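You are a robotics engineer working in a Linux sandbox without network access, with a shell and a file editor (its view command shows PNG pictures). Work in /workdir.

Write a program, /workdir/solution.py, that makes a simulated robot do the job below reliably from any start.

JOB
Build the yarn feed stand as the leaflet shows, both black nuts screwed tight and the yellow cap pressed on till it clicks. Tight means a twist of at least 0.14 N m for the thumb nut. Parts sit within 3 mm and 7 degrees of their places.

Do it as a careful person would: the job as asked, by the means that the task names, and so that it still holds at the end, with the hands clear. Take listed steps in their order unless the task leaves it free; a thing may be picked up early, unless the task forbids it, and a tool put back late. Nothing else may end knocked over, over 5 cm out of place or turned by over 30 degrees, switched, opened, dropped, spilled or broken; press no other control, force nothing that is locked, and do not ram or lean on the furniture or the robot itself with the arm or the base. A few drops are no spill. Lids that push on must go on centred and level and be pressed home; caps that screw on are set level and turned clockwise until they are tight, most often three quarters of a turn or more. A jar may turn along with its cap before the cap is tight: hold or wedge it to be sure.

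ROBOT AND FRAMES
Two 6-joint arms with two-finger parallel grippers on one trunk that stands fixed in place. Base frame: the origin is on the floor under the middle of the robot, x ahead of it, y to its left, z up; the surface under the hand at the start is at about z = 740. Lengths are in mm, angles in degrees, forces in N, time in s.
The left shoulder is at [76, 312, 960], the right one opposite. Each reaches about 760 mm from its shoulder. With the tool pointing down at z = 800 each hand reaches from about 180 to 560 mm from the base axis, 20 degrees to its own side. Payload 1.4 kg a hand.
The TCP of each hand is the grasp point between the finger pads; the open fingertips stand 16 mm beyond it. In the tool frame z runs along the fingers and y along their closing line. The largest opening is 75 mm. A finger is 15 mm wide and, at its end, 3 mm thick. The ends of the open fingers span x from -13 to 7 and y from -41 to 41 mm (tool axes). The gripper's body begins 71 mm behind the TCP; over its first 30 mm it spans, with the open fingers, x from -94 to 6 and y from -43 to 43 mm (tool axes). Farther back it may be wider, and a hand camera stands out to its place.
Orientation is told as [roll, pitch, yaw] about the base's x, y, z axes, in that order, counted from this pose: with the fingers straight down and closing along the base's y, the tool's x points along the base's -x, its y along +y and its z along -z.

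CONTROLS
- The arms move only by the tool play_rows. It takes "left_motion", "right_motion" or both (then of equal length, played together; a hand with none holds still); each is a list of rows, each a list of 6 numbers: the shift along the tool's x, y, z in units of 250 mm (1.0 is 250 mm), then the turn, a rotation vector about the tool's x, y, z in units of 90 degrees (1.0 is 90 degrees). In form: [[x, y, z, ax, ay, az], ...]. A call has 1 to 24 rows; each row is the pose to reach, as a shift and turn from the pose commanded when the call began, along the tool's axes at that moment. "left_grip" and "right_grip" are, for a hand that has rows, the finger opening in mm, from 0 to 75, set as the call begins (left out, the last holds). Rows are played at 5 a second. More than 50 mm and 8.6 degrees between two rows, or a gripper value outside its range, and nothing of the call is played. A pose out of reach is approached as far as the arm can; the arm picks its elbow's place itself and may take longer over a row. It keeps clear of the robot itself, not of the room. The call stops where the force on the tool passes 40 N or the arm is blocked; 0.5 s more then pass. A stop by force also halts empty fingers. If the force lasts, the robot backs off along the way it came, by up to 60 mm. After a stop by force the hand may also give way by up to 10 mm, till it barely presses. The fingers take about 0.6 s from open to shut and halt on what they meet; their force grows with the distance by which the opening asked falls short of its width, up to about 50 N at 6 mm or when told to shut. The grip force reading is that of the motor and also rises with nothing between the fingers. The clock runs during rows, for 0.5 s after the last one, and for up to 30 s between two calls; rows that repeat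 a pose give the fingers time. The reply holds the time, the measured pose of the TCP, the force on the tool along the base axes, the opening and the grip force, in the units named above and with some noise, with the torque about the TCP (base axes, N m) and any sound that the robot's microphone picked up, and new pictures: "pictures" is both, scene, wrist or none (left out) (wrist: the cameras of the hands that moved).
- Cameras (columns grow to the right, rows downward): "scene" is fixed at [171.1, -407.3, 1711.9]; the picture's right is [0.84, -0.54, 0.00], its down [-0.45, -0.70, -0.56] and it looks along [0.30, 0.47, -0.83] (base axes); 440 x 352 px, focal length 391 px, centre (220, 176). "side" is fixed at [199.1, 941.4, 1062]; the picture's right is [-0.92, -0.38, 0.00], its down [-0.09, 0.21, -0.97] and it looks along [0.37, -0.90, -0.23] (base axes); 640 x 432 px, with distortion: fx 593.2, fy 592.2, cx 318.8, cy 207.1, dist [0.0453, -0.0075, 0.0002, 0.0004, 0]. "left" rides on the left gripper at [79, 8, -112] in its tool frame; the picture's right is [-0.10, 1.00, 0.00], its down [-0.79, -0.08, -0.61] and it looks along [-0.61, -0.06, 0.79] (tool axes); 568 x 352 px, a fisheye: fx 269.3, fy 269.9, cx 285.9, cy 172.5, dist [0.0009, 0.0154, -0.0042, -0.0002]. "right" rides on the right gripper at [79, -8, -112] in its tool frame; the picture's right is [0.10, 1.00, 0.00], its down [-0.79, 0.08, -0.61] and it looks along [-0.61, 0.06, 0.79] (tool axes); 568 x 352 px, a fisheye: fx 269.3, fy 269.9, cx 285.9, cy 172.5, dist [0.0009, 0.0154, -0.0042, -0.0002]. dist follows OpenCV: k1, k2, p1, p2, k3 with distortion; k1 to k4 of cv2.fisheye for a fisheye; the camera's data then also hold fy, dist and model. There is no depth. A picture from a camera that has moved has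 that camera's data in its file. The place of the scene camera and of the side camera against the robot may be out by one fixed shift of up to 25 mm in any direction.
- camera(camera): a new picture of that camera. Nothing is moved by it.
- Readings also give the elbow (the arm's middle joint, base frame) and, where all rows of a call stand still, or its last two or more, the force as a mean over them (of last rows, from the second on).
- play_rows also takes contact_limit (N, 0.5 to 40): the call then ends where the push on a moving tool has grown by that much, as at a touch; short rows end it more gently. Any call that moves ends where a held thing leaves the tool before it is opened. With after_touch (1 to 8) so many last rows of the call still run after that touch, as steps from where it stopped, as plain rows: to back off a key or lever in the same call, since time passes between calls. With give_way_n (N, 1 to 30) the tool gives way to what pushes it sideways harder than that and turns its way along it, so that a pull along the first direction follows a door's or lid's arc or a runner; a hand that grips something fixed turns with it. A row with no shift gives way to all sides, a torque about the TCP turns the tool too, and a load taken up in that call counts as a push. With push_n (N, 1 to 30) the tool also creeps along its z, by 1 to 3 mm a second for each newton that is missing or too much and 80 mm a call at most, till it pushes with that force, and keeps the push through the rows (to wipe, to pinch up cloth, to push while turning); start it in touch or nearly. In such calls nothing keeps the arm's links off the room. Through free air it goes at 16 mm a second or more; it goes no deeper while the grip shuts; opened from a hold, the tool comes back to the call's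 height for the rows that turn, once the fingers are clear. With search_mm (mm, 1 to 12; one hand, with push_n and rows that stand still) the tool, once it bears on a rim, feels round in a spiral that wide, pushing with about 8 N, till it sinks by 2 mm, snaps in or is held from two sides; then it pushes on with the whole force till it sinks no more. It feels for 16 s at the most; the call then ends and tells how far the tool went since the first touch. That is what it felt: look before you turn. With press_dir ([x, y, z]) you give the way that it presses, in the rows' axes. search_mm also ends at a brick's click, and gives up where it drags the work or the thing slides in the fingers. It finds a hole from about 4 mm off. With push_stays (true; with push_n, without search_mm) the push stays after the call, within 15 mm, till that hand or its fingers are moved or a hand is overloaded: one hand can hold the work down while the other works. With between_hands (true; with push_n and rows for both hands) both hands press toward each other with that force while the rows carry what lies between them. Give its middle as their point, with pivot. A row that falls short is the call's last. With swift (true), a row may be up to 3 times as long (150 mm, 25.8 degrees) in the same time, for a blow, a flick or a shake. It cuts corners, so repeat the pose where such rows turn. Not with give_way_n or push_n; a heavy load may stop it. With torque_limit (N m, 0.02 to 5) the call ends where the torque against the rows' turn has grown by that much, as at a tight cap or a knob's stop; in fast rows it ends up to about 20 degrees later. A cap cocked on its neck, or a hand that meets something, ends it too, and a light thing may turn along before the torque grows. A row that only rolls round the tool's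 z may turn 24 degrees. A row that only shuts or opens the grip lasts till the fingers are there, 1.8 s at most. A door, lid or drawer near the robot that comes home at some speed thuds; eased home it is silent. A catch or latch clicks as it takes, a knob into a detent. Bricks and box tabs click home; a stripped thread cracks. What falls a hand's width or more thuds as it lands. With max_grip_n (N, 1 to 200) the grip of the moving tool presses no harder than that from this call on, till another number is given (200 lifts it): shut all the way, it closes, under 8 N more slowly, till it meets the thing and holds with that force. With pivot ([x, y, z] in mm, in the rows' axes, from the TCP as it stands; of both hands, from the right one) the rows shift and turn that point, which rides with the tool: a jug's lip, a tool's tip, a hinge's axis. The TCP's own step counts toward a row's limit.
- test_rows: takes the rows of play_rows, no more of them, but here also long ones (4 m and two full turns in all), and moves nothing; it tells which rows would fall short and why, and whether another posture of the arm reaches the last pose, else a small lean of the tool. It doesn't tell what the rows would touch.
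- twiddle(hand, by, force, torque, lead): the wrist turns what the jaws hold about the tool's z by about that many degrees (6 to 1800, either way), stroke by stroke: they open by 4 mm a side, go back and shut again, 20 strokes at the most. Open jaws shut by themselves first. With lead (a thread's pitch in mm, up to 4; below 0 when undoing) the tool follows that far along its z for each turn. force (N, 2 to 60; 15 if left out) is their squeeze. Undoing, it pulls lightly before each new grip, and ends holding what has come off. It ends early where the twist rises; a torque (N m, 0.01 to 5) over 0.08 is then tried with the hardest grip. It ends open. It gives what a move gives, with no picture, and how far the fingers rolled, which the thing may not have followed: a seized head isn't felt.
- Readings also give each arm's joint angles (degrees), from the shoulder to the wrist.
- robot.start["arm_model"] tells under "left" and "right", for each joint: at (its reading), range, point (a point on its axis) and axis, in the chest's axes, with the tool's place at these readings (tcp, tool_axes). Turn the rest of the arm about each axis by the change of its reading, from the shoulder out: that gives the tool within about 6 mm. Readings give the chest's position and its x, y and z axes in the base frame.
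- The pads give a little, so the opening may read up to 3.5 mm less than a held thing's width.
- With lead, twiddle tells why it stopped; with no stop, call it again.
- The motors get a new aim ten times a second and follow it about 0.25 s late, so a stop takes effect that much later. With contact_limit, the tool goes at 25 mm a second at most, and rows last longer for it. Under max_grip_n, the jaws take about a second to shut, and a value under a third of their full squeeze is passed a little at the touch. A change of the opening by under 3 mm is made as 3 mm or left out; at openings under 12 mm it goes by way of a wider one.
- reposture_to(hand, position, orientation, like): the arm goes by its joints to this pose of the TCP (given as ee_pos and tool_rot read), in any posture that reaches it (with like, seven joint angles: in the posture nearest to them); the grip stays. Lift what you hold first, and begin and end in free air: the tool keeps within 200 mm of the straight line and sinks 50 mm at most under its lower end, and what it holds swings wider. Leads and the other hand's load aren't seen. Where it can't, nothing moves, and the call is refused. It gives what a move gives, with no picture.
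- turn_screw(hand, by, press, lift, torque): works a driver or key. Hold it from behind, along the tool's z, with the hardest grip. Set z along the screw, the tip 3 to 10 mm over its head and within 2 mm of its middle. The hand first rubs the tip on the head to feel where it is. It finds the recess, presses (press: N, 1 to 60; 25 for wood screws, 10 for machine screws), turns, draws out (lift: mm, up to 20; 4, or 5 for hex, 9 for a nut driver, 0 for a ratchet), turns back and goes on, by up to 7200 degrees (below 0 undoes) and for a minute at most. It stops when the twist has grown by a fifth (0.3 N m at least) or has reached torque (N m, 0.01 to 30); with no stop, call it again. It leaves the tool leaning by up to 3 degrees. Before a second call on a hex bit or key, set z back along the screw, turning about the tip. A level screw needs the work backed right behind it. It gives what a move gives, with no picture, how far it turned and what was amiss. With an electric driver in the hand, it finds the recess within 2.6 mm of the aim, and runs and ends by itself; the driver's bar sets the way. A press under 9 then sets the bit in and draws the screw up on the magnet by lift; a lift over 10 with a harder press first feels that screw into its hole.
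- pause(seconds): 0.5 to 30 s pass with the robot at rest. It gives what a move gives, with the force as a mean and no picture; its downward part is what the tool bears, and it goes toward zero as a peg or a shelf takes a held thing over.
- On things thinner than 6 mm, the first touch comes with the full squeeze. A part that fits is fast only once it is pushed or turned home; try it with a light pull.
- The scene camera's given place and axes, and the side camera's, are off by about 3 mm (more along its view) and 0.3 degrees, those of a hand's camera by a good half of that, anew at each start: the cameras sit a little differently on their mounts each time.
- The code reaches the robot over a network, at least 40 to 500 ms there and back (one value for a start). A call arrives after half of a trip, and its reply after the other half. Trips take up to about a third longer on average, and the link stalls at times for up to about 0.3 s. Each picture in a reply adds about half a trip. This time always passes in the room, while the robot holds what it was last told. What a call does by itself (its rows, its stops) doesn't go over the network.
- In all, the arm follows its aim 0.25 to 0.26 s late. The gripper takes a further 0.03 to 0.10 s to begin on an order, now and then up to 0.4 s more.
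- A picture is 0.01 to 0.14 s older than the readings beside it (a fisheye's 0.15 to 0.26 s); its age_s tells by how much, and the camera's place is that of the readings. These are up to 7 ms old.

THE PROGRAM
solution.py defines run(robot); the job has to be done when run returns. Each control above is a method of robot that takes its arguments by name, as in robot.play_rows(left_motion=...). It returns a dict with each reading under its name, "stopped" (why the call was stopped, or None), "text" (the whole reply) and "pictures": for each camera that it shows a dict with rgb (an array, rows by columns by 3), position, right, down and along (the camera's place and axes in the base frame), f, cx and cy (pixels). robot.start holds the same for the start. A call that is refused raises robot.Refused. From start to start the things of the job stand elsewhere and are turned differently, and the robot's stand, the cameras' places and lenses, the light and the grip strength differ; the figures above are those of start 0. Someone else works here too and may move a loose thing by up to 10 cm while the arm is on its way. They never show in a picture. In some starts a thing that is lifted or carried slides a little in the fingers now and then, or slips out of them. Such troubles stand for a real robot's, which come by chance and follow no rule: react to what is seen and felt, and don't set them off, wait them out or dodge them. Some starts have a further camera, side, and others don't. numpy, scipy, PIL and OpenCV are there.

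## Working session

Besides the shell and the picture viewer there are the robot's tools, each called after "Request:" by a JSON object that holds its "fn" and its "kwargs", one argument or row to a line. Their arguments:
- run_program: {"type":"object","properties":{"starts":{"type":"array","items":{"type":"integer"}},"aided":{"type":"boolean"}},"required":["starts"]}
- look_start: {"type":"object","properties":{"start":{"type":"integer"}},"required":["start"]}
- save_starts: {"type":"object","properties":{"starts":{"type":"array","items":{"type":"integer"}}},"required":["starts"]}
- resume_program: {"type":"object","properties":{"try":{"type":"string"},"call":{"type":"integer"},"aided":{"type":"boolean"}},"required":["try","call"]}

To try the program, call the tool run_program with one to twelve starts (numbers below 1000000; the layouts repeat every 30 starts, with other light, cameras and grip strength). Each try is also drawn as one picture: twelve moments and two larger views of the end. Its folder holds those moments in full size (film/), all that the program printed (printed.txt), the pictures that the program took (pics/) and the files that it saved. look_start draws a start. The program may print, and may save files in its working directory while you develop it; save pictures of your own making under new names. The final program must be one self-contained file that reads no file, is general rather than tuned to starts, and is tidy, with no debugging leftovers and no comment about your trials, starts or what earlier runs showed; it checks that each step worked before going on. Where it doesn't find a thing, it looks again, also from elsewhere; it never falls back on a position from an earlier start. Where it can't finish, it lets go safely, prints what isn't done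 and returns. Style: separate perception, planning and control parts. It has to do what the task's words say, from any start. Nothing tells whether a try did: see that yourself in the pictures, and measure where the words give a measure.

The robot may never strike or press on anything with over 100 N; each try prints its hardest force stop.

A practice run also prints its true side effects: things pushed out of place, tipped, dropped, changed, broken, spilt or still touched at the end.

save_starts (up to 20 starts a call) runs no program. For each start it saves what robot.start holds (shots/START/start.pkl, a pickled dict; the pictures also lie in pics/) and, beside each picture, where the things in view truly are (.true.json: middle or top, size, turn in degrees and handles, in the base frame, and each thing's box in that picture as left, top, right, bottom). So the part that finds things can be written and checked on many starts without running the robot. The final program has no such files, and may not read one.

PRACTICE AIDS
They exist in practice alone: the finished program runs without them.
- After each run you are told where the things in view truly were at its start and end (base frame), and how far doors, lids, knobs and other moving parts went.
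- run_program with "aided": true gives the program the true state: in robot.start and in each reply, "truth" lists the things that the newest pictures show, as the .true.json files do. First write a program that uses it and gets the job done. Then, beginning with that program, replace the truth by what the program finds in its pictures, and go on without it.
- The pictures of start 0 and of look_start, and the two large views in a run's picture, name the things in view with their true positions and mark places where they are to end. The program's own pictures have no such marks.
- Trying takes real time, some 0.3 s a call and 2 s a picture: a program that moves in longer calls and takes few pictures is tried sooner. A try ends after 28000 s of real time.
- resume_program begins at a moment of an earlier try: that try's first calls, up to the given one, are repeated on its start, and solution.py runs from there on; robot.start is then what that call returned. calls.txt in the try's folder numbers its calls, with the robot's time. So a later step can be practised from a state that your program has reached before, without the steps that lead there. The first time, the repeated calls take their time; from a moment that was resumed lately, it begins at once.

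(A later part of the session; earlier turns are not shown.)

```bash
cd /workdir && cat src/a_geometry.py src/b_models.py
```

```text
"""Builds the yarn feed stand with two arms and their hand cameras.

Geometry    rigid motions, convex solids, the arm's joint chain
Models      the shapes and colours of the parts and of the gripper
Perception  fits the shapes to pictures; one filter holds the parts' places and the arms' errors
Planning    grasps, viewpoints and routes that are within reach and keep clear of things
Control     moves of the soft joints, with their friction allowed for
Job         the leaflet's steps, each checked before the next

Lengths are in mm, angles in radians, forces in N.
"""
from contextlib import contextmanager, suppress
from itertools import pairwise, product

import cv2
import numpy as np
from scipy.optimize import lsq_linear
from scipy.spatial import ConvexHull
from scipy.spatial.distance import cdist
from scipy.spatial.transform import Rotation

DEG = np.pi / 180
UP = np.array([0.0, 0.0, 1.0])
TABLE_Z = 740.0
LEAFLET_X = 660.0  # the leaflet stands beyond this line
TOOL_DOWN = np.diag([-1.0, 1.0, -1.0])
RANDOM = np.random.default_rng(0)


# ======================================================================================
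# Geometry
# ======================================================================================

def skew(v):
    return np.cross(np.eye(3), np.asarray(v, float)[..., None, :])


def rotation(vector):
    """Rotation matrices of rotation vectors."""
    angle = np.linalg.norm(vector, axis=-1)[..., None, None] + 1e-12
    k = skew(vector) / angle
    return np.eye(3) + np.sin(angle) * k + (1 - np.cos(angle)) * k @ k


def pose(turn, place):
    place = np.asarray(place, float)
    result = np.zeros(np.broadcast_shapes(turn.shape[:-2], place.shape[:-1]) + (4, 4))
    result[..., :3, :3], result[..., :3, 3], result[..., 3, 3] = turn, place, 1
    return result


def shift(x=0.0, y=0.0, z=0.0):
    return pose(np.eye(3), [x, y, z])


def upright(place, yaw=0.0):
    return pose(rotation(np.multiply.outer(yaw, UP)), place)


def invert(frame):
    back = np.swapaxes(frame[..., :3, :3], -1, -2)
    return pose(back, -(back @ frame[..., :3, 3:])[..., 0])


def apply(frame, points):
    """Points (n, 3) or one point, given in the frame, in the frame's parent."""
    points = np.asarray(points, float)
    place = frame[..., :3, 3] if points.ndim == 1 else frame[..., None, :3, 3]
    return points @ np.swapaxes(frame[..., :3, :3], -1, -2) + place


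def twist(six):
    """The motion made of a shift (first three) and a rotation vector (last three)."""
    six = np.asarray(six, float)
    return pose(rotation(six[..., 3:]), six[..., :3])


def untwist(frame):
    place = frame[..., :3, 3]
    turn = Rotation.from_matrix(frame[..., :3, :3].reshape(-1, 3, 3)).as_rotvec()
    return np.concatenate([place, turn.reshape(place.shape)], axis=-1)


def adjoint(frame):
    """Takes small twists in the frame's axes to twists in its parent's."""
    result = np.zeros((6, 6))
    result[:3, :3] = result[3:, 3:] = frame[:3, :3]
    result[:3, 3:] = skew(frame[:3, 3]) @ frame[:3, :3]
    return result


def spread(shifts, turns):
    """Covariance of a twist with these standard deviations."""
    return np.diag(np.r_[np.broadcast_to(shifts, 3), np.broadcast_to(turns, 3)] ** 2.0)


def yaw_of(frame):
    return np.arctan2(frame[1, 0], frame[0, 0])


def lean_of(frame):
    return np.arccos(np.clip(frame[2, 2], -1, 1))


def toppled(frame):
    return lean_of(frame) > 45 * DEG


def wrap(angle, period=2 * np.pi):
    return (angle + period / 2) % period - period / 2


def line(start, end, step=2.5):
    """Samples of an edge: rows of a point and the stretch of edge that it stands for."""
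    start, end = np.asarray(start, float), np.asarray(end, float)
    count = int(np.clip(np.linalg.norm(end - start) / step, 2, 50))
    stride = (end - start) / count
    return np.c_[start + np.outer(np.arange(count) + 0.5, stride), np.tile(stride, (count, 1))]


def circle(x, y, z, radius):
    count = int(np.clip(radius * 3, 12, 48))
    angle = (np.arange(count) + 0.5) * 2 * np.pi / count
    cos, sin, stride = np.cos(angle), np.sin(angle), 2 * np.pi * radius / count
    return np.c_[x + radius * cos, y + radius * sin, z + 0 * cos, -sin * stride, cos * stride, 0 * cos]


def rectangle(x, y, z, half_x, half_y):
    corners = [(x + i * half_x, y + j * half_y, z) for i, j in ((-1, -1), (1, -1), (1, 1), (-1, 1))]
    return np.vstack([line(corners[i - 1], corners[i]) for i in range(4)])


class Solid:
    """A convex solid, kept as the planes round the given corners."""

    def __init__(self, corners, colour=None):
        self.corners, self.colour = np.array(corners, float), colour
        self.planes = np.unique(ConvexHull(self.corners).equations.round(5), axis=0)
        self.centre = (self.corners.min(0) + self.corners.max(0)) / 2
        self.radius = np.linalg.norm(self.corners - self.centre, axis=1).max()

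    def distance(self, points):
        """Lower bound of the points' distances to the solid; below zero inside it."""
        to_ball = np.linalg.norm(points - self.centre, axis=-1) - self.radius
        return np.maximum((points @ self.planes[:, :3].T + self.planes[:, 3]).max(-1), to_ball)

    def hit(self, eye, rays):
        """How far each unit ray from the eye runs until it enters the solid."""
        depth = np.full(len(rays), np.inf)
        to_centre = self.centre - eye
        near = to_centre @ to_centre - (rays @ to_centre) ** 2 < self.radius ** 2
        if near.any():
            rate = rays[near] @ self.planes[:, :3].T
            rate[np.abs(rate) < 1e-9] = 1e-9
            reach = -(self.planes[:, :3] @ eye + self.planes[:, 3] + 0.05) / rate
            enter = np.where(rate < 0, reach, -np.inf).max(1)
            leave = np.where(rate > 0, reach, np.inf).min(1)
            depth[near] = np.where((leave > enter) & (enter > 0), enter, np.inf)
        return depth


class Box(Solid):
    def __init__(self, half_x, half_y, bottom, top, colour=None, at=(0, 0)):
        feet = list(product((at[0] - half_x, at[0] + half_x), (at[1] - half_y, at[1] + half_y)))
        super().__init__([(*foot, z) for foot in feet for z in (bottom, top)], colour)
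        self.outline = np.vstack([rectangle(*at, z, half_x, half_y) for z in (bottom, top)]
                                 + [line((*foot, bottom), (*foot, top)) for foot in feet])

    def edges(self, eye):
        return self.outline


class Drum(Solid):
    """An upright cylinder, or a cut cone where a top radius is given."""

    def __init__(self, radius, bottom, top, colour=None, at=(0, 0), top_radius=None):
        self.at, self.ends = at, ((radius, bottom), (top_radius or radius, top))
        super().__init__([self.rim(end, k * np.pi / 8) for end in self.ends for k in range(16)], colour)
        self.rims = np.vstack([circle(*at, z, r) for r, z in self.ends])

    def rim(self, end, angle):
        return self.at[0] + end[0] * np.cos(angle), self.at[1] + end[0] * np.sin(angle), end[1]

    def edges(self, eye):
        (r0, z0), (r1, z1) = self.ends
        dx, dy = eye[:2] - self.at
        radius = r0 + (r1 - r0) * (eye[2] - z0) / (z1 - z0)
        facing, half = np.arctan2(dy, dx), np.arccos(np.clip(radius / np.hypot(dx, dy), -1, 1))
        flanks = [line(*(self.rim(end, facing + s * half) for end in self.ends)) for s in (-1, 1)]
        return np.vstack([self.rims] + flanks)


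class Chain:
    """An arm's six joints as the robot describes them."""

    JOINTS = [0, 1, 3, 4, 5, 6]

    def __init__(self, start, side):
        model = start["arm_model"][side]
        chest = pose(np.array(start["chest axes"]).T, start["chest position"])
        self.rest = np.radians(model["at"])[self.JOINTS]
        self.limits = np.radians(model["range"])[self.JOINTS].T
        self.points = apply(chest, np.array(model["point"])[self.JOINTS])
        axes = np.array(model["axis"])[self.JOINTS] @ chest[:3, :3].T
        self.axes = axes / np.linalg.norm(axes, axis=1, keepdims=True)
        self.tool = twist(untwist(chest @ pose(np.array(model["tool_axes"]).T, model["tcp"])))

    def links(self, joints, errors=None):
        """How each link has moved from its rest place, with small errors in the joints' seats."""
        turns = rotation(self.axes * (joints - self.rest)[..., None])
        steps = pose(turns, self.points - (turns @ self.points[..., None])[..., 0])
        if errors is not None:
            steps = pose(np.eye(3), self.points) @ twist(errors) @ pose(np.eye(3), -self.points) @ steps
        for i in range(1, 6):
            steps[..., i, :, :] = steps[..., i - 1, :, :] @ steps[..., i, :, :]
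        return steps

    def forward(self, joints):
        return self.links(joints)[..., 5, :, :] @ self.tool

    def skeleton(self, links):
        """The joints' points and axes."""
        turns = links[..., :3, :3]
        return (turns @ self.points[..., None])[..., 0] + links[..., :3, 3], (turns @ self.axes[..., None])[..., 0]

    def jacobian(self, joints, point=(0, 0, 0)):
        """Speed of a point of the tool, and the tool's turning, for each joint (base axes)."""
        links = self.links(joints)
        points, axes = self.skeleton(links)
        lever = apply(links[..., 5, :, :] @ self.tool, point)[..., None, :] - points
        return np.swapaxes(np.concatenate([np.cross(axes, lever), axes], -1), -1, -2)

    def solve(self, targets, guess, forward=None):
        """Joint angles for tool poses, and by how much each pose is missed."""
        joints = np.array(np.broadcast_to(guess, targets.shape[:-2] + (6,)))
        weight = np.repeat([1.0, 200.0], 3)
        for _ in range(25):
            tool = (forward or self.forward)(joints)
            turn = targets[..., :3, :3] @ np.swapaxes(tool[..., :3, :3], -1, -2)
            miss = untwist(pose(turn, targets[..., :3, 3] - tool[..., :3, 3])) * weight
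            if np.abs(miss).max() < 0.02:
                break
            slope = self.jacobian(joints) * weight[:, None]
            back = np.swapaxes(slope, -1, -2)
            step = np.linalg.solve(back @ slope + 20 * np.eye(6), back @ miss[..., None])[..., 0]
            step /= np.maximum(1, np.abs(step).max(-1, keepdims=True) / 0.35)
            joints = np.clip(joints + step, *self.limits)
        return joints, np.linalg.norm(miss, axis=-1)


# ======================================================================================
# Models: each shape stands on z = 0 of its own frame
# ======================================================================================

# Ranges of hue (degrees), saturation, and brightness against the table's.
COLOURS = {
    "table": ((120, 175), (0.1, 0.5), (0.35, 9)),
    "plate": ((-180, 360), (-1, 0.15), (0.5, 9)),
    "silver": ((-180, 360), (-1, 0.17), (0.6, 9)),
    "black": ((-180, 360), (-1, 0.5), (-1, 0.6)),
    "wood": ((26, 45), (0.23, 0.6), (0.25, 9)),
    "brass": ((30, 53), (0.47, 2), (0.2, 9)),
    "yellow": ((44, 62), (0.58, 2), (0.25, 9)),
    "orange": ((12, 29), (0.55, 2), (0.25, 9)),
    "red": ((-12, 10), (0.58, 2), (0.12, 9)),
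    "pink": ((-25, 10), (0.2, 0.55), (0.3, 9)),
    "blue": ((213, 240), (0.5, 2), (0.12, 9)),
    "slate": ((182, 213), (0.19, 0.55), (0.25, 9)),
}


class Shape:
    """Solids and drawn edges of a kind of thing.

    `period` is the yaw after which it looks the same, and `topple` the angle at which it can lie on its side.
    """

    def __init__(self, solids, marks=(), period=0.0, topple=None):
        self.solids, self.marks, self.period = solids, list(marks), period
        self.colour = solids[0].colour
        self.corners = np.vstack([solid.corners for solid in solids])
        low, high = self.corners.min(0), self.corners.max(0)
        self.centre, self.size = (low + high) / 2, np.linalg.norm(high - low) / 2
        self.height, self.radius = high[2], high[1]
        body, margin = solids[0], np.clip(self.size / 2, 8, 20) * np.array([1, 1, 0])
        cloud = RANDOM.uniform(body.corners.min(0) - margin, body.corners.max(0) + margin, (6000, 3))
        self.inside, self.around = cloud[body.distance(cloud) < -1][:120], cloud[body.distance(cloud) > 2][:120]
        self.postures = [np.eye(4)]
        if topple:
            lying = twist([0, 0, 0, 0, topple, 0]) @ shift(*-self.centre)
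            self.postures.append(shift(z=-self.ground(lying)) @ lying)

    def ground(self, frame):
        return apply(frame, self.corners)[:, 2].min()

    def yaw_period(self, frame):
        return 2 * np.pi if toppled(frame) else self.period

    def sliding(self, frame, length, angle):
        """Covariance, in the shape's own axes, of a slide and a turn on the table."""
        lying, carry = toppled(frame), adjoint(pose(frame[:3, :3].T, self.centre))
        turns = (2 * DEG * lying, 2 * DEG * lying, angle * bool(self.yaw_period(frame)))
        return carry @ spread((length, length, 0.2 + lying), turns) @ carry.T

    def edges(self, eye):
        return np.vstack([solid.edges(eye) for solid in self.solids] + self.marks)


def ring_shape(radius, height, bore, colour):
    return Shape([Drum(radius, 0, height, colour)], [circle(0, 0, height, bore)], topple=90 * DEG)


def cone_shape(colour):
    return Shape([Drum(27, 3.8, 80.8, colour, top_radius=18.9), Drum(11.05, 82.8, 89.7, "wood")],
                 [circle(0, 0, 89.7, 4.7)], topple=96 * DEG)


# Places on the base; its x runs to the right along the long side, its y to the rear.
POSTS = {"left": (-45.0, -39.7), "right": (45.0, -39.7)}
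SPINDLES = {"left": (-90.1, 35.3), "right": (90.1, 35.3)}
SOCKET = (0.0, 35.3)
PLATE_TOP, COLLAR_TOP, SHAFT_TOP, POST_TOP, SPINDLE_TOP, SOCKET_TOP = 12.7, 25.3, 61.6, 70.5, 78.5, 43.3
MAST_SHOULDER, TENON_TOP, PIN_TOP, MAST_IN_BLOCK = 159.1, 172.2, 182.7, 6.0
THREAD_PITCH = 1.0


def base_shape():
    solids = [Box(130, 74.4, 0, PLATE_TOP, "plate"), Box(16, 16, PLATE_TOP, SOCKET_TOP, "plate", SOCKET)]
    for at in POSTS.values():
        solids += [Drum(10.6, PLATE_TOP, COLLAR_TOP, at=at), Drum(3.9, COLLAR_TOP, SHAFT_TOP, at=at),
                   Drum(2.8, SHAFT_TOP, POST_TOP - 1, at=at)]
    solids += [Drum(3.9, PLATE_TOP, SPINDLE_TOP - 1, at=at) for at in SPINDLES.values()]
    marks = [rectangle(*SOCKET, SOCKET_TOP, 9.05, 9.05), rectangle(100.3, -53.4, PLATE_TOP, 24.8, 4.9)]
    return Shape(solids, marks, 2 * np.pi)


SHAPES = {
    "base": base_shape(),
    "strip": Shape([Box(110, 25.7, 0, 7.6, "wood")], period=np.pi),
    "block": Shape([Box(35, 35, 0, 30.7, "wood")], period=np.pi / 2),
    "tension disc": ring_shape(17.05, 8.8, 4.1, "silver"),
    "wax ring": ring_shape(15.0, 11.7, 4.1, "pink"),
    "brass weight": ring_shape(12.9, 9.7, 4.1, "brass"),
    "thumb nut": ring_shape(12.7, 11.5, 2.9, "black"),
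    "cone seat": ring_shape(26.8, 9.9, 4.0, "orange"),
    "red cone": cone_shape("red"),
    "blue cone": cone_shape("blue"),
    "mast": Shape([Box(9, 9, 0, MAST_SHOULDER), Box(4.8, 4.8, MAST_SHOULDER, TENON_TOP),
                   Drum(2.7, TENON_TOP, PIN_TOP)], period=np.pi / 2, topple=90 * DEG),
    "guide bar": Shape([Box(105, 11.9, 0, 12.9, "slate")],
                       [rectangle(0, 0, 12.9, 5.35, 5.35)]
                       + [circle(x, 0, 12.9, r) for x in (-89.8, 89.8) for r in (6.5, 2.4)], np.pi),
    "cap": Shape([Drum(10.9, 0, 12.3, "yellow"), Drum(10.9, 12.3, 16.6, "yellow", top_radius=7)], topple=90 * DEG),
}
FIXTURES = ("base", "strip", "block")
WEIGHTS = {"mast": 1.3, "guide bar": 0.85, "red cone": 0.65, "blue cone": 0.65}  # the other parts are light
KIT = {"base": 1, "strip": 2, "block": 1, "red cone": 1, "blue cone": 1, "cone seat": 2, "guide bar": 1,
       "cap": 1, "wax ring": 2, "tension disc": 2, "thumb nut": 2, "brass weight": 2, "mast": 1}

# The gripper in tool axes. A finger's sections are (z, far x, near x, thickness).
FINGER_SECTIONS = np.array([(16, -3, 7, 3), (9, -7, 9.5, 3.5), (-19, -28, 10, 7), (-54, -52, 10, 23),
                            (-71, -64, 9, 25)], float)
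FINGERS = [Solid([(x, side * y, z) for z, far, near, thick in sections
                  for x in (far - 1, near + 1) for y in (-0.8, thick + 1)])
           for side in (-1, 1) for sections in (FINGER_SECTIONS[:3], FINGER_SECTIONS[2:])]
FINGERTIP = (7.0, 0.0, 16.0)
PALM = Box(52, 46, -200, -63, at=(-43, 0))
LIMB = Box(38, 38, -30, 270)

TRUNK = Box(150, 480, TABLE_Z, 1030)  # in the base frame


def gripper_balls():
    """Balls (x, y, z, radius, jaw) that fill the gripper; jaw is -1 or 1 on a finger, else 0."""
    balls = []
    for z in (14, 9, 3, -4, -12, -22, -34, -47, -60):
        far, near, thick = (np.interp(-z, -FINGER_SECTIONS[:, 0], FINGER_SECTIONS[:, k]) for k in (1, 2, 3))
        radius = max(2, thick / 2)
        for x, jaw in product(np.linspace(far + radius, near - radius, 3 if z > 0 else 5), (-1, 1)):
            balls.append((x, jaw * radius, z, radius, jaw))
    balls += [(x, y, -85, 20, 0) for x in (-75, -43, -11) for y in (-32, 0, 32)]
    balls += [(-44.6, 0, z, 44, 0) for z in (-125, -165)]
    balls += [(81, 0, -115, 24, 0), (50, 0, -125, 18, 0), (20, 0, -130, 18, 0)]
    return np.array(balls)


GRIPPER_BALLS = gripper_balls()
```

```bash
cd /workdir && cat src/c_perception.py
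```

```text
# ======================================================================================
# Perception
# ======================================================================================

def read_tool(reply, side):
    turn = Rotation.from_euler("xyz", reply[side + "_tool_rot"], degrees=True).as_matrix()
    return pose(turn @ TOOL_DOWN, reply[side + "_ee_pos"])


class View:
    """One fisheye picture of a hand camera, with the maps that shapes are matched against."""

    TABLE_COLOUR = np.array([0.72, 1.0, 0.84], np.float32)

    def __init__(self, picture, hand):
        self.hand = hand
        self.focal = np.array([picture["f"], picture["fy"]])
        self.centre = np.array([picture["cx"], picture["cy"]])
        self.distortion = np.r_[np.asarray(picture["dist"])[::-1], 1.0]
        raw = picture["rgb"].astype(np.float32) + 1
        smooth = cv2.GaussianBlur(raw, (0, 0), 0.8)
        red, blue = smooth[..., 0] / smooth[..., 1], smooth[..., 2] / smooth[..., 1]
        table = (red > 0.55) & (red < 0.85) & (blue > 0.68) & (blue < 0.98) & (blue > red) & (smooth[..., 1] > 45)
        if table.mean() > 0.05:
            hand.table_colour = np.median(smooth[table], axis=0)
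        gain = self.TABLE_COLOUR / hand.table_colour
        self.rgb, self.hsv = raw * gain, cv2.cvtColor(smooth * gain, cv2.COLOR_RGB2HSV)
        self.last = np.array(raw.shape[1::-1]) - 1
        self.maps = {}

    def project(self, points):
        off_axis = np.hypot(points[..., 0], points[..., 1]) + 1e-9
        angle = np.minimum(np.arctan2(off_axis, points[..., 2]), 1.5)
        bent = angle * np.polyval(self.distortion, angle ** 2)
        return points[..., :2] * (bent / off_axis)[..., None] * self.focal + self.centre

    def rays(self, pixels):
        flat = (pixels - self.centre) / self.focal
        angle = bent = np.linalg.norm(flat, axis=-1, keepdims=True) + 1e-9
        for _ in range(5):
            angle = bent / np.polyval(self.distortion, angle ** 2)
        return np.concatenate([flat / bent * np.sin(angle), np.cos(angle)], -1)

    def shows(self, pixels):
        in_frame = ((pixels > 3) & (pixels < self.last - 3)).all(-1)
        return in_frame & (np.linalg.norm((pixels - self.centre) / self.focal, axis=-1) < 1.06)

    def index(self, pixels):
        whole = np.clip(pixels + 0.5, 0, self.last).astype(int)
        return whole[..., 1], whole[..., 0]

    def colour(self, name):
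        """How well each pixel has the named colour, 0 to 1."""
        if name not in self.maps:
            hue, saturation, value = cv2.split(self.hsv)
            channels = ((hue + 60) % 360 - 60, saturation, value)
            fits = [np.clip(np.minimum(channel - low, high - channel) / soft + 0.5, 0, 1)
                    for channel, (low, high), soft in zip(channels, COLOURS[name], (5, 0.08, 0.2))]
            self.maps[name] = fits[0] * fits[1] * fits[2]
        return self.maps[name]

    def edge_maps(self, blur):
        """Strength of edges across each of eight directions, 0 to 1."""
        if blur not in self.maps:
            red, green, blue = cv2.split(cv2.GaussianBlur(np.log(self.rgb + 0.12), (0, 0), blur))
            features = np.dstack([red - green, blue - green, 0.45 * green]) * blur
            dx, dy = cv2.Sobel(features, cv2.CV_32F, 1, 0), cv2.Sobel(features, cv2.CV_32F, 0, 1)
            xx, xy, yy = (dx * dx).sum(2), (dx * dy).sum(2), (dy * dy).sum(2)
            angles = np.arange(8, dtype=np.float32)[:, None, None] * np.float32(np.pi / 8)
            power = xx * np.cos(angles) ** 2 + xy * np.sin(2 * angles) + yy * np.sin(angles) ** 2
            self.maps[blur] = np.sqrt(np.clip(power, 0, 1))
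        return self.maps[blur]

    def find_edges(self, pixels, normals, reach):
        """Offset along each normal to the likeliest edge near the pixel, and that edge's contrast."""
        steps = np.arange(-np.ceil(2 * reach) - 1, np.ceil(2 * reach) + 1.1, 0.5)
        along, profile = normals[:, ::-1] * [1, -1], 0
        for side in (-1, 0, 1):
            grid = ((pixels + side * along)[:, None] + steps[:, None] * normals[:, None]).astype(np.float32)
            profile = profile + cv2.remap(self.rgb, grid[..., 0], grid[..., 1], cv2.INTER_CUBIC) / 3
        slope = np.linalg.norm(profile[:, 2:] - profile[:, :-2], axis=2)
        before, here, after, steps = slope[:, :-2], slope[:, 1:-1], slope[:, 2:], steps[2:-2]
        merit = ((here >= before) & (here > after)) * np.sqrt(here) * np.exp(-0.5 * (steps / reach) ** 2)
        best = (np.arange(len(pixels)), merit.argmax(1))
        curve = np.minimum(before[best] - 2 * here[best] + after[best], -1e-9)
        offset = steps[best[1]] + np.clip(0.25 * (before[best] - after[best]) / curve, -0.5, 0.5)
        return offset, np.where(merit[best] > 0, here[best], 0)


class Belief:
    """A Kalman filter over all that is estimated; its users each own a block of the state."""

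    def __init__(self):
        self.mean, self.cov = np.zeros(0), np.zeros((0, 0))

    def add(self, cov, mean=0.0):
        block = slice(len(self.mean), len(self.mean) + len(cov))
        self.mean, self.cov = np.pad(self.mean, (0, len(cov))), np.pad(self.cov, (0, len(cov)))
        self.mean[block], self.cov[block, block] = mean, cov
        return block

    def fade(self, block, keep, cov):
        """Keeps a share of what is known of the block and adds new uncertainty."""
        self.mean[block] *= keep
        self.cov[block] *= keep
        self.cov[:, block] *= keep
        self.cov[block, block] += cov

    def redefine(self, block, slope):
        """Restarts the block at zero as a linear function of the state so far."""
        rows = slope @ self.cov
        self.cov[block], self.cov[:, block] = rows, rows.T
        self.cov[block, block], self.mean[block] = rows @ slope.T, 0

    def fuse(self, predict, information):
        """`predict` gives a measurement's slope in the state and what it leaves unexplained."""
        prior = self.mean.copy()
        for _ in range(3):
            slope, rest = predict()
            cross = self.cov @ slope.T
            gain = cross @ np.linalg.solve(np.eye(len(rest)) + information @ slope @ cross, information)
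            self.mean = prior + gain @ (rest + slope @ (self.mean - prior))
        self.cov -= gain @ cross.T
        self.cov = (self.cov + self.cov.T) / 2


class Hand:
    """Where a hand and its camera truly are, from the readings and the arm's learnt errors."""

    WOBBLE = spread(0.7, 0.16 * DEG)

    def __init__(self, belief, start, side):
        self.belief, self.side, self.chain = belief, side, Chain(start, side)
        seats = np.zeros((36, 36))
        for i, axis in enumerate(self.chain.axes):
            seat = spread(2.5 if i == 0 else 0.7, 0.08 * DEG)
            seat[3:, 3:] += np.outer(axis, axis) * (1.8 * DEG) ** 2
            seats[6 * i:6 * i + 6, 6 * i:6 * i + 6] = seat
        self.seats = belief.add(seats)
        self.sag = belief.add(np.diag(np.radians([0, 1, 1, 3, 4, 1]) ** 2), np.radians([0, 0, 0, 5, 3, 0]))
        self.play = belief.add(np.diag([0.15, 0.05, 0.05, 0.05, 0.1, 0.1]) ** 2, [0.55, 0.06, 0.04, 0.02, 0.19, 0.1])
        self.wobble = belief.add(self.WOBBLE)
        self.mount = belief.add(spread(1.8, 0.25 * DEG))
        picture = start["pictures"][side]
        camera = pose(np.c_[picture["right"], picture["down"], picture["along"]], picture["position"])
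        self.camera_in_tool = twist(untwist(invert(read_tool(start, side)) @ camera))
        self.table_colour = View.TABLE_COLOUR * 110
        self.joints, self.slack, self.opening = self.chain.rest, np.zeros(6), start[side + "_gripper_width"]

    def moved(self, joints, aim, opening):
        """Takes in new readings. What the error model leaves over changes as the arm moves, most at full stretch."""
        slack = np.clip(joints - aim, -0.45 * DEG, 0.45 * DEG)
        way = np.linalg.norm(joints - self.joints) + np.linalg.norm(slack - self.slack)
        keep = np.exp(-way / (25 * DEG)) * (1 - 0.12 * min(1, way / DEG))
        stretch = np.interp(joints[2], [30 * DEG, 62 * DEG], [1, 0]) ** 2
        self.belief.fade(self.wobble, keep, (1 - keep ** 2) * (self.WOBBLE + spread(4 * stretch, 0.25 * DEG * stretch)))
        self.joints, self.slack, self.opening = joints, slack, opening

    def strained(self):
        """A load has come or gone, which bends the arm by an unknown amount."""
        self.belief.fade(self.wobble, 1, 6 * self.WOBBLE)

    def levers(self, joints):
        """The lever (m) of the gripper's weight about each joint."""
        return -self.chain.jacobian(joints, (-40, 0, -110))[..., 2, :] / 1000

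    def links(self, joints, slack):
        mean = self.belief.mean
        bent = joints + mean[self.sag] * self.levers(joints) + mean[self.play] * slack
        return self.chain.links(bent, mean[self.seats].reshape(6, 6))

    def tool_at(self, joints, slack=0.0):
        return self.links(joints, slack)[..., 5, :, :] @ self.chain.tool @ twist(self.belief.mean[self.wobble])

    @property
    def pose(self):
        return self.tool_at(self.joints, self.slack)

    @property
    def mounting(self):
        return self.camera_in_tool @ twist(self.belief.mean[self.mount])

    @property
    def camera(self):
        return self.pose @ self.mounting

    def slope(self):
        """The hand's small motion, as a twist in the base frame, for each number of the state."""
        result = np.zeros((6, len(self.belief.mean)))
        links = self.links(self.joints, self.slack)
        points, axes = self.chain.skeleton(links)
        turns = [np.eye(3)] + list(links[:5, :3, :3])
        result[:, self.seats] = np.hstack([adjoint(pose(turn, point)) for turn, point in zip(turns, points)])
        screws = np.c_[np.cross(points, axes), axes].T
        result[:, self.sag], result[:, self.play] = screws * self.levers(self.joints), screws * self.slack
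        result[:, self.wobble] = adjoint(self.pose)
        return result

    def camera_slope(self):
        result = self.slope()
        result[:, self.mount] = adjoint(self.camera)
        return result

    def touches(self, point, height):
        """Takes in that a point of the tool rests on a surface of this height."""
        def predict():
            place = apply(self.pose, point)
            return np.r_[UP, np.cross(place, UP)][None] @ self.slope(), np.array([height - place[2]])

        self.belief.fuse(predict, np.eye(1) / 0.6 ** 2)

    def solids(self):
        """The gripper and the forearm as (frame, solid)."""
        tool = self.pose
        points, axes = self.chain.skeleton(self.links(self.joints, self.slack))
        along = (points[3] - points[2]) / np.linalg.norm(points[3] - points[2])
        forearm = pose(np.c_[np.cross(axes[2], along), axes[2], along], points[2])
        jaws = [tool @ shift(y=side * self.opening / 2) for side in (-1, -1, 1, 1)]
        return list(zip(jaws, FINGERS)) + [(tool, PALM), (forearm, LIMB)]


class Thing:
    """A part or fixture, placed relative to what carries it: a thing, a hand or (None) the table."""

    def __init__(self, belief, kind):
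        self.belief, self.kind, self.shape = belief, kind, SHAPES[kind]
        self.block = belief.add(np.zeros((6, 6)))
        self.parent, self.local = None, np.eye(4)
        self.known, self.last_seen, self.last_seat = False, None, None
        self.only_from = None  # a small thing seen from this one point alone may be a mere likeness
        self.place, self.seated = None, False  # where it has been put, and whether it has been seen to sit there
        self.span = 0.0  # the fingers' opening when they took it

    @property
    def seat(self):
        return self.local if self.parent is None else self.parent.pose @ self.local

    @property
    def pose(self):
        return self.seat @ twist(self.belief.mean[self.block])

    def held_by(self):
        return self.parent if isinstance(self.parent, Hand) else None

    def slope(self):
        result = np.zeros((6, len(self.belief.mean))) if self.parent is None else self.parent.slope()
        result[:, self.block] += adjoint(pose(self.seat[:3, :3], self.pose[:3, 3]))
        return result

    def put(self, parent, local, cov):
        """Starts the estimate anew at a pose in the parent's frame."""
        self.parent, self.local, self.known = parent, local, True
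        self.belief.fade(self.block, 0, cov)

    def lose(self):
        self.last_seen = apply(self.pose, self.shape.centre)
        self.parent, self.known, self.place, self.seated = None, False, None, False

    @contextmanager
    def supposed(self, frame):
        """For planning, the thing is taken to stand elsewhere for a while."""
        kept, (self.parent, self.local) = (self.parent, self.local), (None, frame)
        yield
        self.parent, self.local = kept

    def loose(self):
        return self.known and not (self.place or self.held_by() or self.kind in FIXTURES)

    def pass_to(self, hand):
        """From now on the thing moves with this hand."""
        frame = self.pose
        self.belief.redefine(self.block, adjoint(invert(frame)) @ (self.slope() - hand.slope()))
        self.parent, self.local, self.span = hand, invert(hand.pose) @ frame, hand.opening

    def slipped_out(self):
        return abs(self.parent.opening - self.span) > 4

    def loosen(self, cov):
        self.belief.fade(self.block, 1, cov)

    def nudged(self):
        """A seated thing has been touched, and may lean otherwise within the play of its seat."""
        if self.seated:
            self.belief.fade(self.block, 0.3, spread(0.25, np.radians([0.6, 0.6, 0.3])))

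    def play(self):
        """How far the thing may shift unnoticed, as a covariance in its own axes."""
        if self.held_by():
            carry = adjoint(invert(self.pose) @ self.parent.pose)
            return carry @ spread((4, 0.3, 4), np.radians([1, 7, 1])) @ carry.T
        if self.parent:
            return spread((0.7, 0.7, 6), np.radians([2, 2, 0]))
        return self.shape.sliding(self.pose, 8, 7 * DEG)

    def doubt(self, other):
        """By how much the place of the thing's foot is uncertain, seen from another thing."""
        slope = (adjoint(invert(self.pose)) @ (self.slope() - other.slope()))[:3]
        return np.sqrt(np.linalg.eigvalsh(slope @ self.belief.cov @ slope.T).max())

    def centred_in(self, hand):
        """Takes in that the fingers have shut evenly on the thing."""
        def predict():
            frame = self.pose @ shift(z=(invert(self.pose) @ hand.pose)[2, 3].clip(0, self.shape.height))
            local = invert(hand.pose) @ frame
            slope = adjoint(pose(local[:3, :3], [0, 0, 0])) @ adjoint(invert(frame)) @ (self.slope() - hand.slope())
            return slope[1:2], -local[1:2, 3]

        self.belief.fuse(predict, np.eye(1) / 0.6 ** 2)


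class Match:
    """The fit of one shape to one view; `frame` is the shape's pose in the camera's frame."""
< truncated lines 315-404 >
...% 8
        merit = self.view.edge_maps(blur)[(direction, *pixels(self.edges[some, :3]))] @ lengths / lengths.sum()
        for points, weight in ((self.inside, 0.4), (self.around, -0.3)):
            if self.shape.colour and len(points) > 8:
                merit += weight * self.view.colour(self.shape.colour)[pixels(points[:70])].mean(1)
        return merit

    def refine(self):
        """Fits the edges to a fraction of a pixel and rates the result."""
        for reach in (2.0, 1.5, 1.0, 1.0):
            if not self.visible():
                return
            pixels, normals, lengths = self.outline()
            offsets, contrast = self.view.find_edges(pixels, normals, reach)
            slope = np.einsum("ink,nk->ni", self.flow(self.edges[:, :3])[1], normals)
            clear = np.clip((contrast - 0.025) / 0.1, 0, 1)
            weights = lengths / 4 * clear / (1 + (offsets / (0.45 * reach)) ** 2) / 0.4 ** 2
            information, pull = slope.T @ (slope * weights[:, None]), slope.T @ (weights * offsets)
            to_prior = untwist(invert(self.frame) @ self.prior)
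            step = np.linalg.solve(np.eye(6) + self.cov @ information, self.cov @ pull + to_prior)
            self.measured = self.frame @ twist(step), np.linalg.solve(
                information + np.diag(np.repeat([1e-3, 1.0], 3)), pull - information @ step)
            self.frame = self.frame @ twist(step)
        self.information = np.linalg.solve(np.eye(6) + information @ self.model_error(), information)
        away = untwist(invert(self.prior) @ self.frame) + self.measured[1]
        self.surprise = away @ np.linalg.solve(np.eye(6) + self.information @ self.cov, self.information @ away)
        met = lengths * ((np.abs(offsets - slope @ step) < 0.8) & (contrast > 0.045))
        across = self.edges[:, 3:5] ** 2 / (self.edges[:, 3:] ** 2).sum(1, keepdims=True)
        self.edge_share, self.least_share = met.sum() / lengths.sum(), (met @ across / (lengths @ across + 3)).min()
        self.colour_share, around = (self.coloured(points) for points in (self.inside, self.around))
        self.contrast = self.colour_share - around

    def coloured(self, points):
        if not self.shape.colour or len(points) < 4:
            return 0.5
        return self.view.colour(self.shape.colour)[self.view.index(self.view.project(apply(self.frame, points)))].mean()

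    def model_error(self):
        """What slightly wrong sizes and edges make of the pose, however many samples there are."""
        middle = self.edges[:, :3].mean(0)
        sight = middle - invert(self.frame)[:3, 3]
        slip = 0.07 + 0.1 * np.linalg.norm(sight) / self.view.focal[0]
        share = 1.3 * slip / np.sqrt(((self.edges[:, :3] - middle) ** 2).sum(1).mean())
        cov = spread(slip, share)
        cov[:3, :3] += np.outer(sight, sight) * share ** 2
        carry = adjoint(shift(*middle))
        return carry @ cov @ carry.T

    def confirmed(self):
        return (self.visible() and self.surprise < 40 and self.edge_share > 0.45
                and self.edge_share + self.colour_share / 2 > 0.75)

    def doubtful(self):
        return self.length > 90 and self.exposure > 0.3 and (self.edge_share < 0.72 or self.surprise > 25)

    def absent(self):
        return self.length > 55 and self.exposure > 0.7 and self.edge_share < 0.4 and self.colour_share < 0.15

    def convincing(self):
        needed = 0.78 if self.shape.size < 45 else 0.66
        return (self.length > 55 and self.exposure > 0.55 and self.edge_share > needed and self.least_share > 0.45
                and self.contrast > 0.4 and self.on_table())

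    def on_table(self):
        """Whether the bare ground round the foot has the table's colour; this rules out printed likenesses."""
        frame = self.view.hand.camera @ self.frame
        foot = apply(frame, 1.2 * self.shape.around - 0.2 * self.shape.centre)
        foot = apply(invert(frame), foot * [1, 1, 0] + self.shape.ground(frame) * UP)
        pixels = self.view.project(apply(self.frame, foot))
        bare = self.view.shows(pixels) & (self.first_hits(foot)[2] < 0)
        return bare.mean() < 0.25 or self.view.colour("table")[self.view.index(pixels[bare])].mean() > 0.35


class World:
    """All things and both hands, kept up to date from the hand cameras' pictures."""

    def __init__(self, start):
        self.belief = Belief()
        self.hands = {side: Hand(self.belief, start, side) for side in ("left", "right")}
        self.things = [Thing(self.belief, kind) for kind, count in KIT.items() for _ in range(count)]
        self.one("mast").last_seat = self.one("block"), shift(z=MAST_IN_BLOCK), None

    def all(self, kind):
        return [thing for thing in self.things if thing.kind == kind]

    def one(self, kind):
        return self.all(kind)[0]

    def standing(self):
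        return [thing for thing in self.things if thing.known and not thing.held_by()]

    def held(self, hand):
        return next((thing for thing in self.things if thing.held_by() is hand), None)

    def solids(self, without=()):
        """The known things' solids as (frame, solid)."""
        frames = [(thing.pose, thing) for thing in self.things if thing.known and thing not in without]
        return [(frame, solid) for frame, thing in frames for solid in thing.shape.solids]

    def room_round(self, thing, frames):
        """The gap between a thing at each of these poses and all others."""
        points = apply(frames, thing.shape.inside)
        return np.min([solid.distance(apply(invert(frame), points)).min(-1)
                       for frame, solid in self.solids([thing])], axis=0)

    def relation(self, thing, hand):
        """The thing's pose in the hand's camera, and that pose's slope in the state."""
        frame = thing.pose
        return invert(hand.camera) @ frame, adjoint(invert(frame)) @ (thing.slope() - hand.camera_slope())

    def match(self, thing, view, play=0.0):
        frame, slope = self.relation(thing, view.hand)
        solids = self.solids([thing]) + [pair for hand in self.hands.values() for pair in hand.solids()]
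        camera = view.hand.camera
        others = [(invert(place) @ camera, solid) for place, solid in solids]
        sight = apply(frame, thing.shape.centre)
        sight_line = sight / np.linalg.norm(sight)
        others = [(back, solid) for back, solid in others
                  if np.linalg.norm(np.cross(solid.centre - back[:3, 3], back[:3, :3] @ sight_line))
                  < solid.radius + 1.3 * thing.shape.size + 30]
        return Match(view, thing.shape, frame, slope @ self.belief.cov @ slope.T + play, others)

    def accept(self, thing, match):
        fitted, rest = match.measured

        def predict():
            frame, slope = self.relation(thing, match.view.hand)
            return slope, untwist(invert(frame) @ fitted) + rest

        self.belief.fuse(predict, match.information)

    def rematch(self, thing, match):
        """Tries whether the thing fits clearly better if it has shifted, and if so takes that in."""
        play = thing.play()
        wider = self.match(thing, match.view, play).fit()
        better = wider.confirmed() and wider.edge_share > max(0.7, match.edge_share + 0.15 * (match.surprise < 40))
        if better:
            thing.loosen(play)
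            self.accept(thing, wider)
        return better

    def track(self, thing, views, may_shift=True):
        """Updates a known thing. Gives True if it is seen, False if it should have been, else None."""
        seen = None
        for view in views:
            match = self.match(thing, view).fit()
            if may_shift and not thing.seated and match.doubtful() and self.rematch(thing, match):
                self.track(thing, [other for other in views if other is not view], may_shift=False)
                return True
            if match.confirmed():
                self.accept(thing, match)
                seen = True
                if thing.only_from is not None and np.linalg.norm(view.hand.camera[:3, 3] - thing.only_from) > 60:
                    thing.only_from = None if match.convincing() else thing.only_from
            elif not seen and match.visible() and match.exposure > 0.5:
                seen = False
                if may_shift and thing.loose() and match.absent():
                    thing.lose()
                    break
        return seen

    @staticmethod
    def in_sight(thing, view):
        points = apply(invert(view.hand.camera) @ thing.pose, thing.shape.inside)
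        return view.shows(view.project(points)).mean() > 0.1 and np.linalg.norm(points, axis=1).min() < 650

    def support(self, places):
        """Height of the surface at these places: the table, a strip or the base plate."""
        heights = np.full(len(places), TABLE_Z)
        for thing in self.all("strip") + self.all("base"):
            if thing.known:
                slab = thing.shape.solids[0]
                over = (np.abs(apply(invert(thing.pose), places)[:, :2]) < slab.corners.max(0)[:2]).all(1)
                heights[over] = TABLE_Z + slab.corners[:, 2].max()
        return heights

    def candidates(self, shape, posture, view, loose):
        """Poses at which the view has the shape's colour inside its outline and not round it."""
        def rate(frames, count):
            seen = invert(camera) @ frames @ posture
            inside, around = (colour[view.index(view.project(apply(seen, points[:count])))].mean(1)
                              for points in (shape.inside, shape.around))
            return inside - around

        colour, camera, period = view.colour(shape.colour), view.hand.camera, shape.yaw_period(posture)
        pixels = np.argwhere(colour > 0.6)[:, ::-1]
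        rays = view.rays(pixels) @ camera[:3, :3].T
        rays = rays[(rays[:, 2] < -0.3) & view.shows(pixels)]
        if len(rays) < 15:
            return []
        rays = rays[RANDOM.integers(len(rays), size=5000)]
        yaws, points = RANDOM.uniform(0, period, len(rays)), apply(posture, RANDOM.choice(shape.inside, len(rays)))
        points, heights = (rotation(np.outer(yaws, UP)) @ points[..., None])[..., 0], TABLE_Z
        for _ in range(2):
            places = camera[:3, 3] + rays * ((heights + points[:, 2] - camera[2, 3]) / rays[:, 2])[:, None] - points
            heights = self.support(places) if loose else heights
        frames = upright(places, yaws)[(places[:, 0] > 150) & (places[:, 0] < 880) & (np.abs(places[:, 1]) < 600)]
        merit, found = rate(frames, 40), []
        while len(found) < 6 and len(merit) and merit.max() > 0.2:
            best = first = frames[merit.argmax()]
            for scale in (0.2, 0.1, 0.05):
                steps = RANDOM.normal(0, scale, (150, 3)) * [shape.size, shape.size, 1.5 * bool(period)]
                tries = best @ upright(steps * [1, 1, 0], steps[:, 2])
                best = tries[rate(tries, 120).argmax()]
            found.append(best @ posture)
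            for frame in (first, best):
                near = np.linalg.norm(frames[:, :3, 3] - frame[:3, 3], axis=1) < max(12, 0.4 * shape.size)
                merit[near & (frames[:, :3, 0] @ frame[:3, 0] > (0 if period > np.pi else -2))] = 0
        return found

    def free(self, thing, frame):
        """Whether the thing would stand clear of all known things there."""
        points = apply(frame, thing.shape.inside)
        return all((solid.distance(apply(invert(place), points)) < 0).mean() < 0.1
                   for place, solid in self.solids([other for other in self.things if thing in (other, other.parent)]))

    def discover(self, thing, view):
        """Looks all over the view for a thing whose place is not known; one that was lost may have toppled."""
        shape, rated = thing.shape, []
        for posture in shape.postures[:1 if thing.last_seen is None else None]:
            for frame in self.candidates(shape, posture, view, thing.kind not in FIXTURES):
                thing.put(None, frame, shape.sliding(frame, 60, 7 * DEG))
                match = self.match(thing, view)
                match.sighted(2 + shape.size / 18)
                for _ in range(2):
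                    if match.fit().contrast < 0.4 or match.edge_share > 0.85:
                        break
                if match.convincing() and self.free(thing, view.hand.camera @ match.frame):
                    rated.append((match.edge_share + match.contrast / 2, frame, match))
        thing.known = False
        if rated:
            _, frame, match = max(rated, key=lambda entry: entry[0])
            thing.put(None, frame, shape.sliding(frame, 60, 7 * DEG))
            thing.only_from = view.hand.camera[:3, 3] if shape.size < 100 else None
            self.accept(thing, match)
        return thing.known

    def discover_in_seat(self, thing, view):
        """Looks for a thing on or in what has last carried it. The mast starts in its block."""
        if thing.last_seat and thing.last_seat[0].known:
            carrier, local, place = thing.last_seat
            thing.put(carrier, local, spread(0.3, DEG))
            if thing.last_seen is not None:
                match = self.match(thing, view, thing.play()).fit()
                thing.known = match.confirmed() and match.length > 3 * thing.shape.size and match.edge_share > 0.75
                if thing.known:
                    thing.place = place
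                    thing.loosen(thing.play())
                    self.accept(thing, match)
        return thing.known

    def relocate(self, fixture, view):
        """A fixture that does not show where it stood may have been moved; if it is not found, it stays."""
        frame, state = fixture.local, (self.belief.mean.copy(), self.belief.cov.copy())
        found = self.discover(fixture, view)
        if not found:
            fixture.local, fixture.known, (self.belief.mean, self.belief.cov) = frame, True, state
        return found

    def survey(self, views):
        """Tracks what is known and looks for the rest. Tells for each thing what tracking has given."""
        seen = {thing: self.track(thing, [view for view in views if self.in_sight(thing, view)])
                for thing in self.things if thing.known}
        for view in views:
            for thing in seen:
                if thing.kind in FIXTURES and seen[thing] is False:
                    seen[thing] = self.relocate(thing, view)
            seen.update(dict.fromkeys(self.discover_all(view), True))
        return seen

    def discover_all(self, view):
        """Looks for the missing things, first for what the parts may lie on; gives those found."""
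        missing = [thing for thing in self.things if not thing.known]
        for kind in KIT:
            for thing in self.all(kind):
                if not (thing.known or self.discover_in_seat(thing, view) or self.discover(thing, view)):
                    break
        return [thing for thing in missing if thing.known]
```

```bash
cd /workdir && sed -n 312,408p src/c_perception.py
```

```text
class Match:
    """The fit of one shape to one view; `frame` is the shape's pose in the camera's frame."""

    def __init__(self, view, shape, frame, cov, others):
        self.view, self.shape, self.frame, self.others = view, shape, frame, others
        self.prior, self.cov = frame, cov
        self.edge_share = self.least_share = self.colour_share = self.contrast = self.surprise = 0.0
        self.render()

    def first_hits(self, points):
        """For the rays to points of the shape: their lengths, where they end, and on which solid."""
        points = apply(self.frame, points)
        lengths = np.linalg.norm(points, axis=1)
        rays = points / lengths[:, None]
        own = [(invert(self.frame), solid) for solid in self.shape.solids]
        depths = np.array([solid.hit(back[:3, 3], rays @ back[:3, :3].T) for back, solid in own + self.others])
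        depths = np.vstack([np.full(len(rays), 1e6), depths])
        return lengths, depths.min(0), depths.argmin(0) - 1

    def render(self):
        """Picks the samples of edges and of colour that the view should show."""
        shape, view = self.shape, self.view
        edges = shape.edges(invert(self.frame)[:3, 3])
        points = np.vstack([edges[:, :3], shape.inside, shape.around])
        role = np.repeat([0, 1, 2], [len(edges), len(shape.inside), len(shape.around)])
        lengths, depths, hits = self.first_hits(points)
        shown = view.shows(view.project(apply(self.frame, points)))
        alike = np.array([solid.colour == shape.colour for solid in shape.solids]
                         + [solid.colour == shape.colour for _, solid in self.others] + [False])[hits]
        own = (hits >= 0) & (hits < len(shape.solids))
        self.edges = edges[(shown & (depths > lengths - 0.4))[role == 0]]
        self.inside = points[shown & (role == 1) & own & alike]
        self.around = points[shown & (role == 2) & ~own & ~alike & (depths > lengths)]
        self.exposure = (shown & own)[role == 1].mean()
        self.length = self.outline()[2].sum()

    def outline(self):
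        """The edge samples' pixels, normals and lengths in the picture."""
        pixels = self.view.project(apply(self.frame, self.edges[:, :3]))
        along = (self.view.project(apply(self.frame, self.edges[:, :3] + 0.01 * self.edges[:, 3:])) - pixels) * 100
        lengths = np.linalg.norm(along, axis=1) + 1e-9
        return pixels, along[:, ::-1] * [1, -1] / lengths[:, None], np.minimum(lengths, 4)

    def flow(self, points):
        """The points' pixels, and how these move with each number of a twist of the shape."""
        nudges = np.vstack([np.zeros(6), np.eye(6) * 1e-4])
        pixels = self.view.project(apply(self.frame @ twist(nudges), points))
        return pixels[0], (pixels[1:] - pixels[0]) * 1e4

    def blur(self, cov):
        """By how many pixels the edges are uncertain."""
        flow = self.flow(self.edges[:, :3])[1]
        return np.sqrt(np.einsum("ink,ij,jnk->n", flow, cov, flow).mean())

    def sighted(self, sway):
        """Takes in that the shape's middle is on its line of sight to within so many mm."""
        pixel = self.flow(self.shape.centre[None])[1][:, 0].T
        noise = (sway * self.view.focal[0] / np.linalg.norm(apply(self.frame, self.shape.centre))) ** 2 * np.eye(2)
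        self.cov = self.cov - self.cov @ pixel.T @ np.linalg.solve(pixel @ self.cov @ pixel.T + noise, pixel @ self.cov)

    def fit(self):
        self.search()
        self.refine()
        return self

    def visible(self):
        return self.length > 25 and len(self.edges) >= 12

    def search(self):
        """Narrows down the pose by drawing from its uncertainty and keeping the best draws."""
        cov, precision = self.cov, np.linalg.inv(self.cov + spread(0.3, 0.2 * DEG))
        for _ in range(7):
            if not self.visible() or (blur := self.blur(cov)) < 1.0:
                return
            values, vectors = np.linalg.eigh(cov)
            draws = RANDOM.normal(size=(1500 if blur > 4 else 500, 6)) * np.sqrt(np.abs(values)) @ vectors.T * 1.3
            draws[0] = 0
            away = draws + untwist(invert(self.prior) @ self.frame)
            merit = self.merit(draws, 3.0 if blur > 6 else 1.5 if blur > 2 else 1.0)
            best = draws[np.argsort(0.006 * (away @ precision * away).sum(1) - merit)[:12]]
            self.frame = self.frame @ twist(best[:2].mean(0))
            cov = 0.7 * np.cov(best.T) + 0.1 * cov
            self.render()

    def merit(self, draws, blur):
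        def pixels(points):
            centre, flow = self.flow(points)
            return self.view.index(centre + np.tensordot(draws, flow, 1))

        some = slice(None, None, len(self.edges) // 250 + 1)
        _, normals, lengths = (part[some] for part in self.outline())
        direction = np.round(np.arctan2(normals[:, 1], normals[:, 0]) * 8 / np.pi).astype(int) % 8
        merit = self.view.edge_maps(blur)[(direction, *pixels(self.edges[some, :3]))] @ lengths / lengths.sum()
        for points, weight in ((self.inside, 0.4), (self.around, -0.3)):
            if self.shape.colour and len(points) > 8:
                merit += weight * self.view.colour(self.shape.colour)[pixels(points[:70])].mean(1)
```

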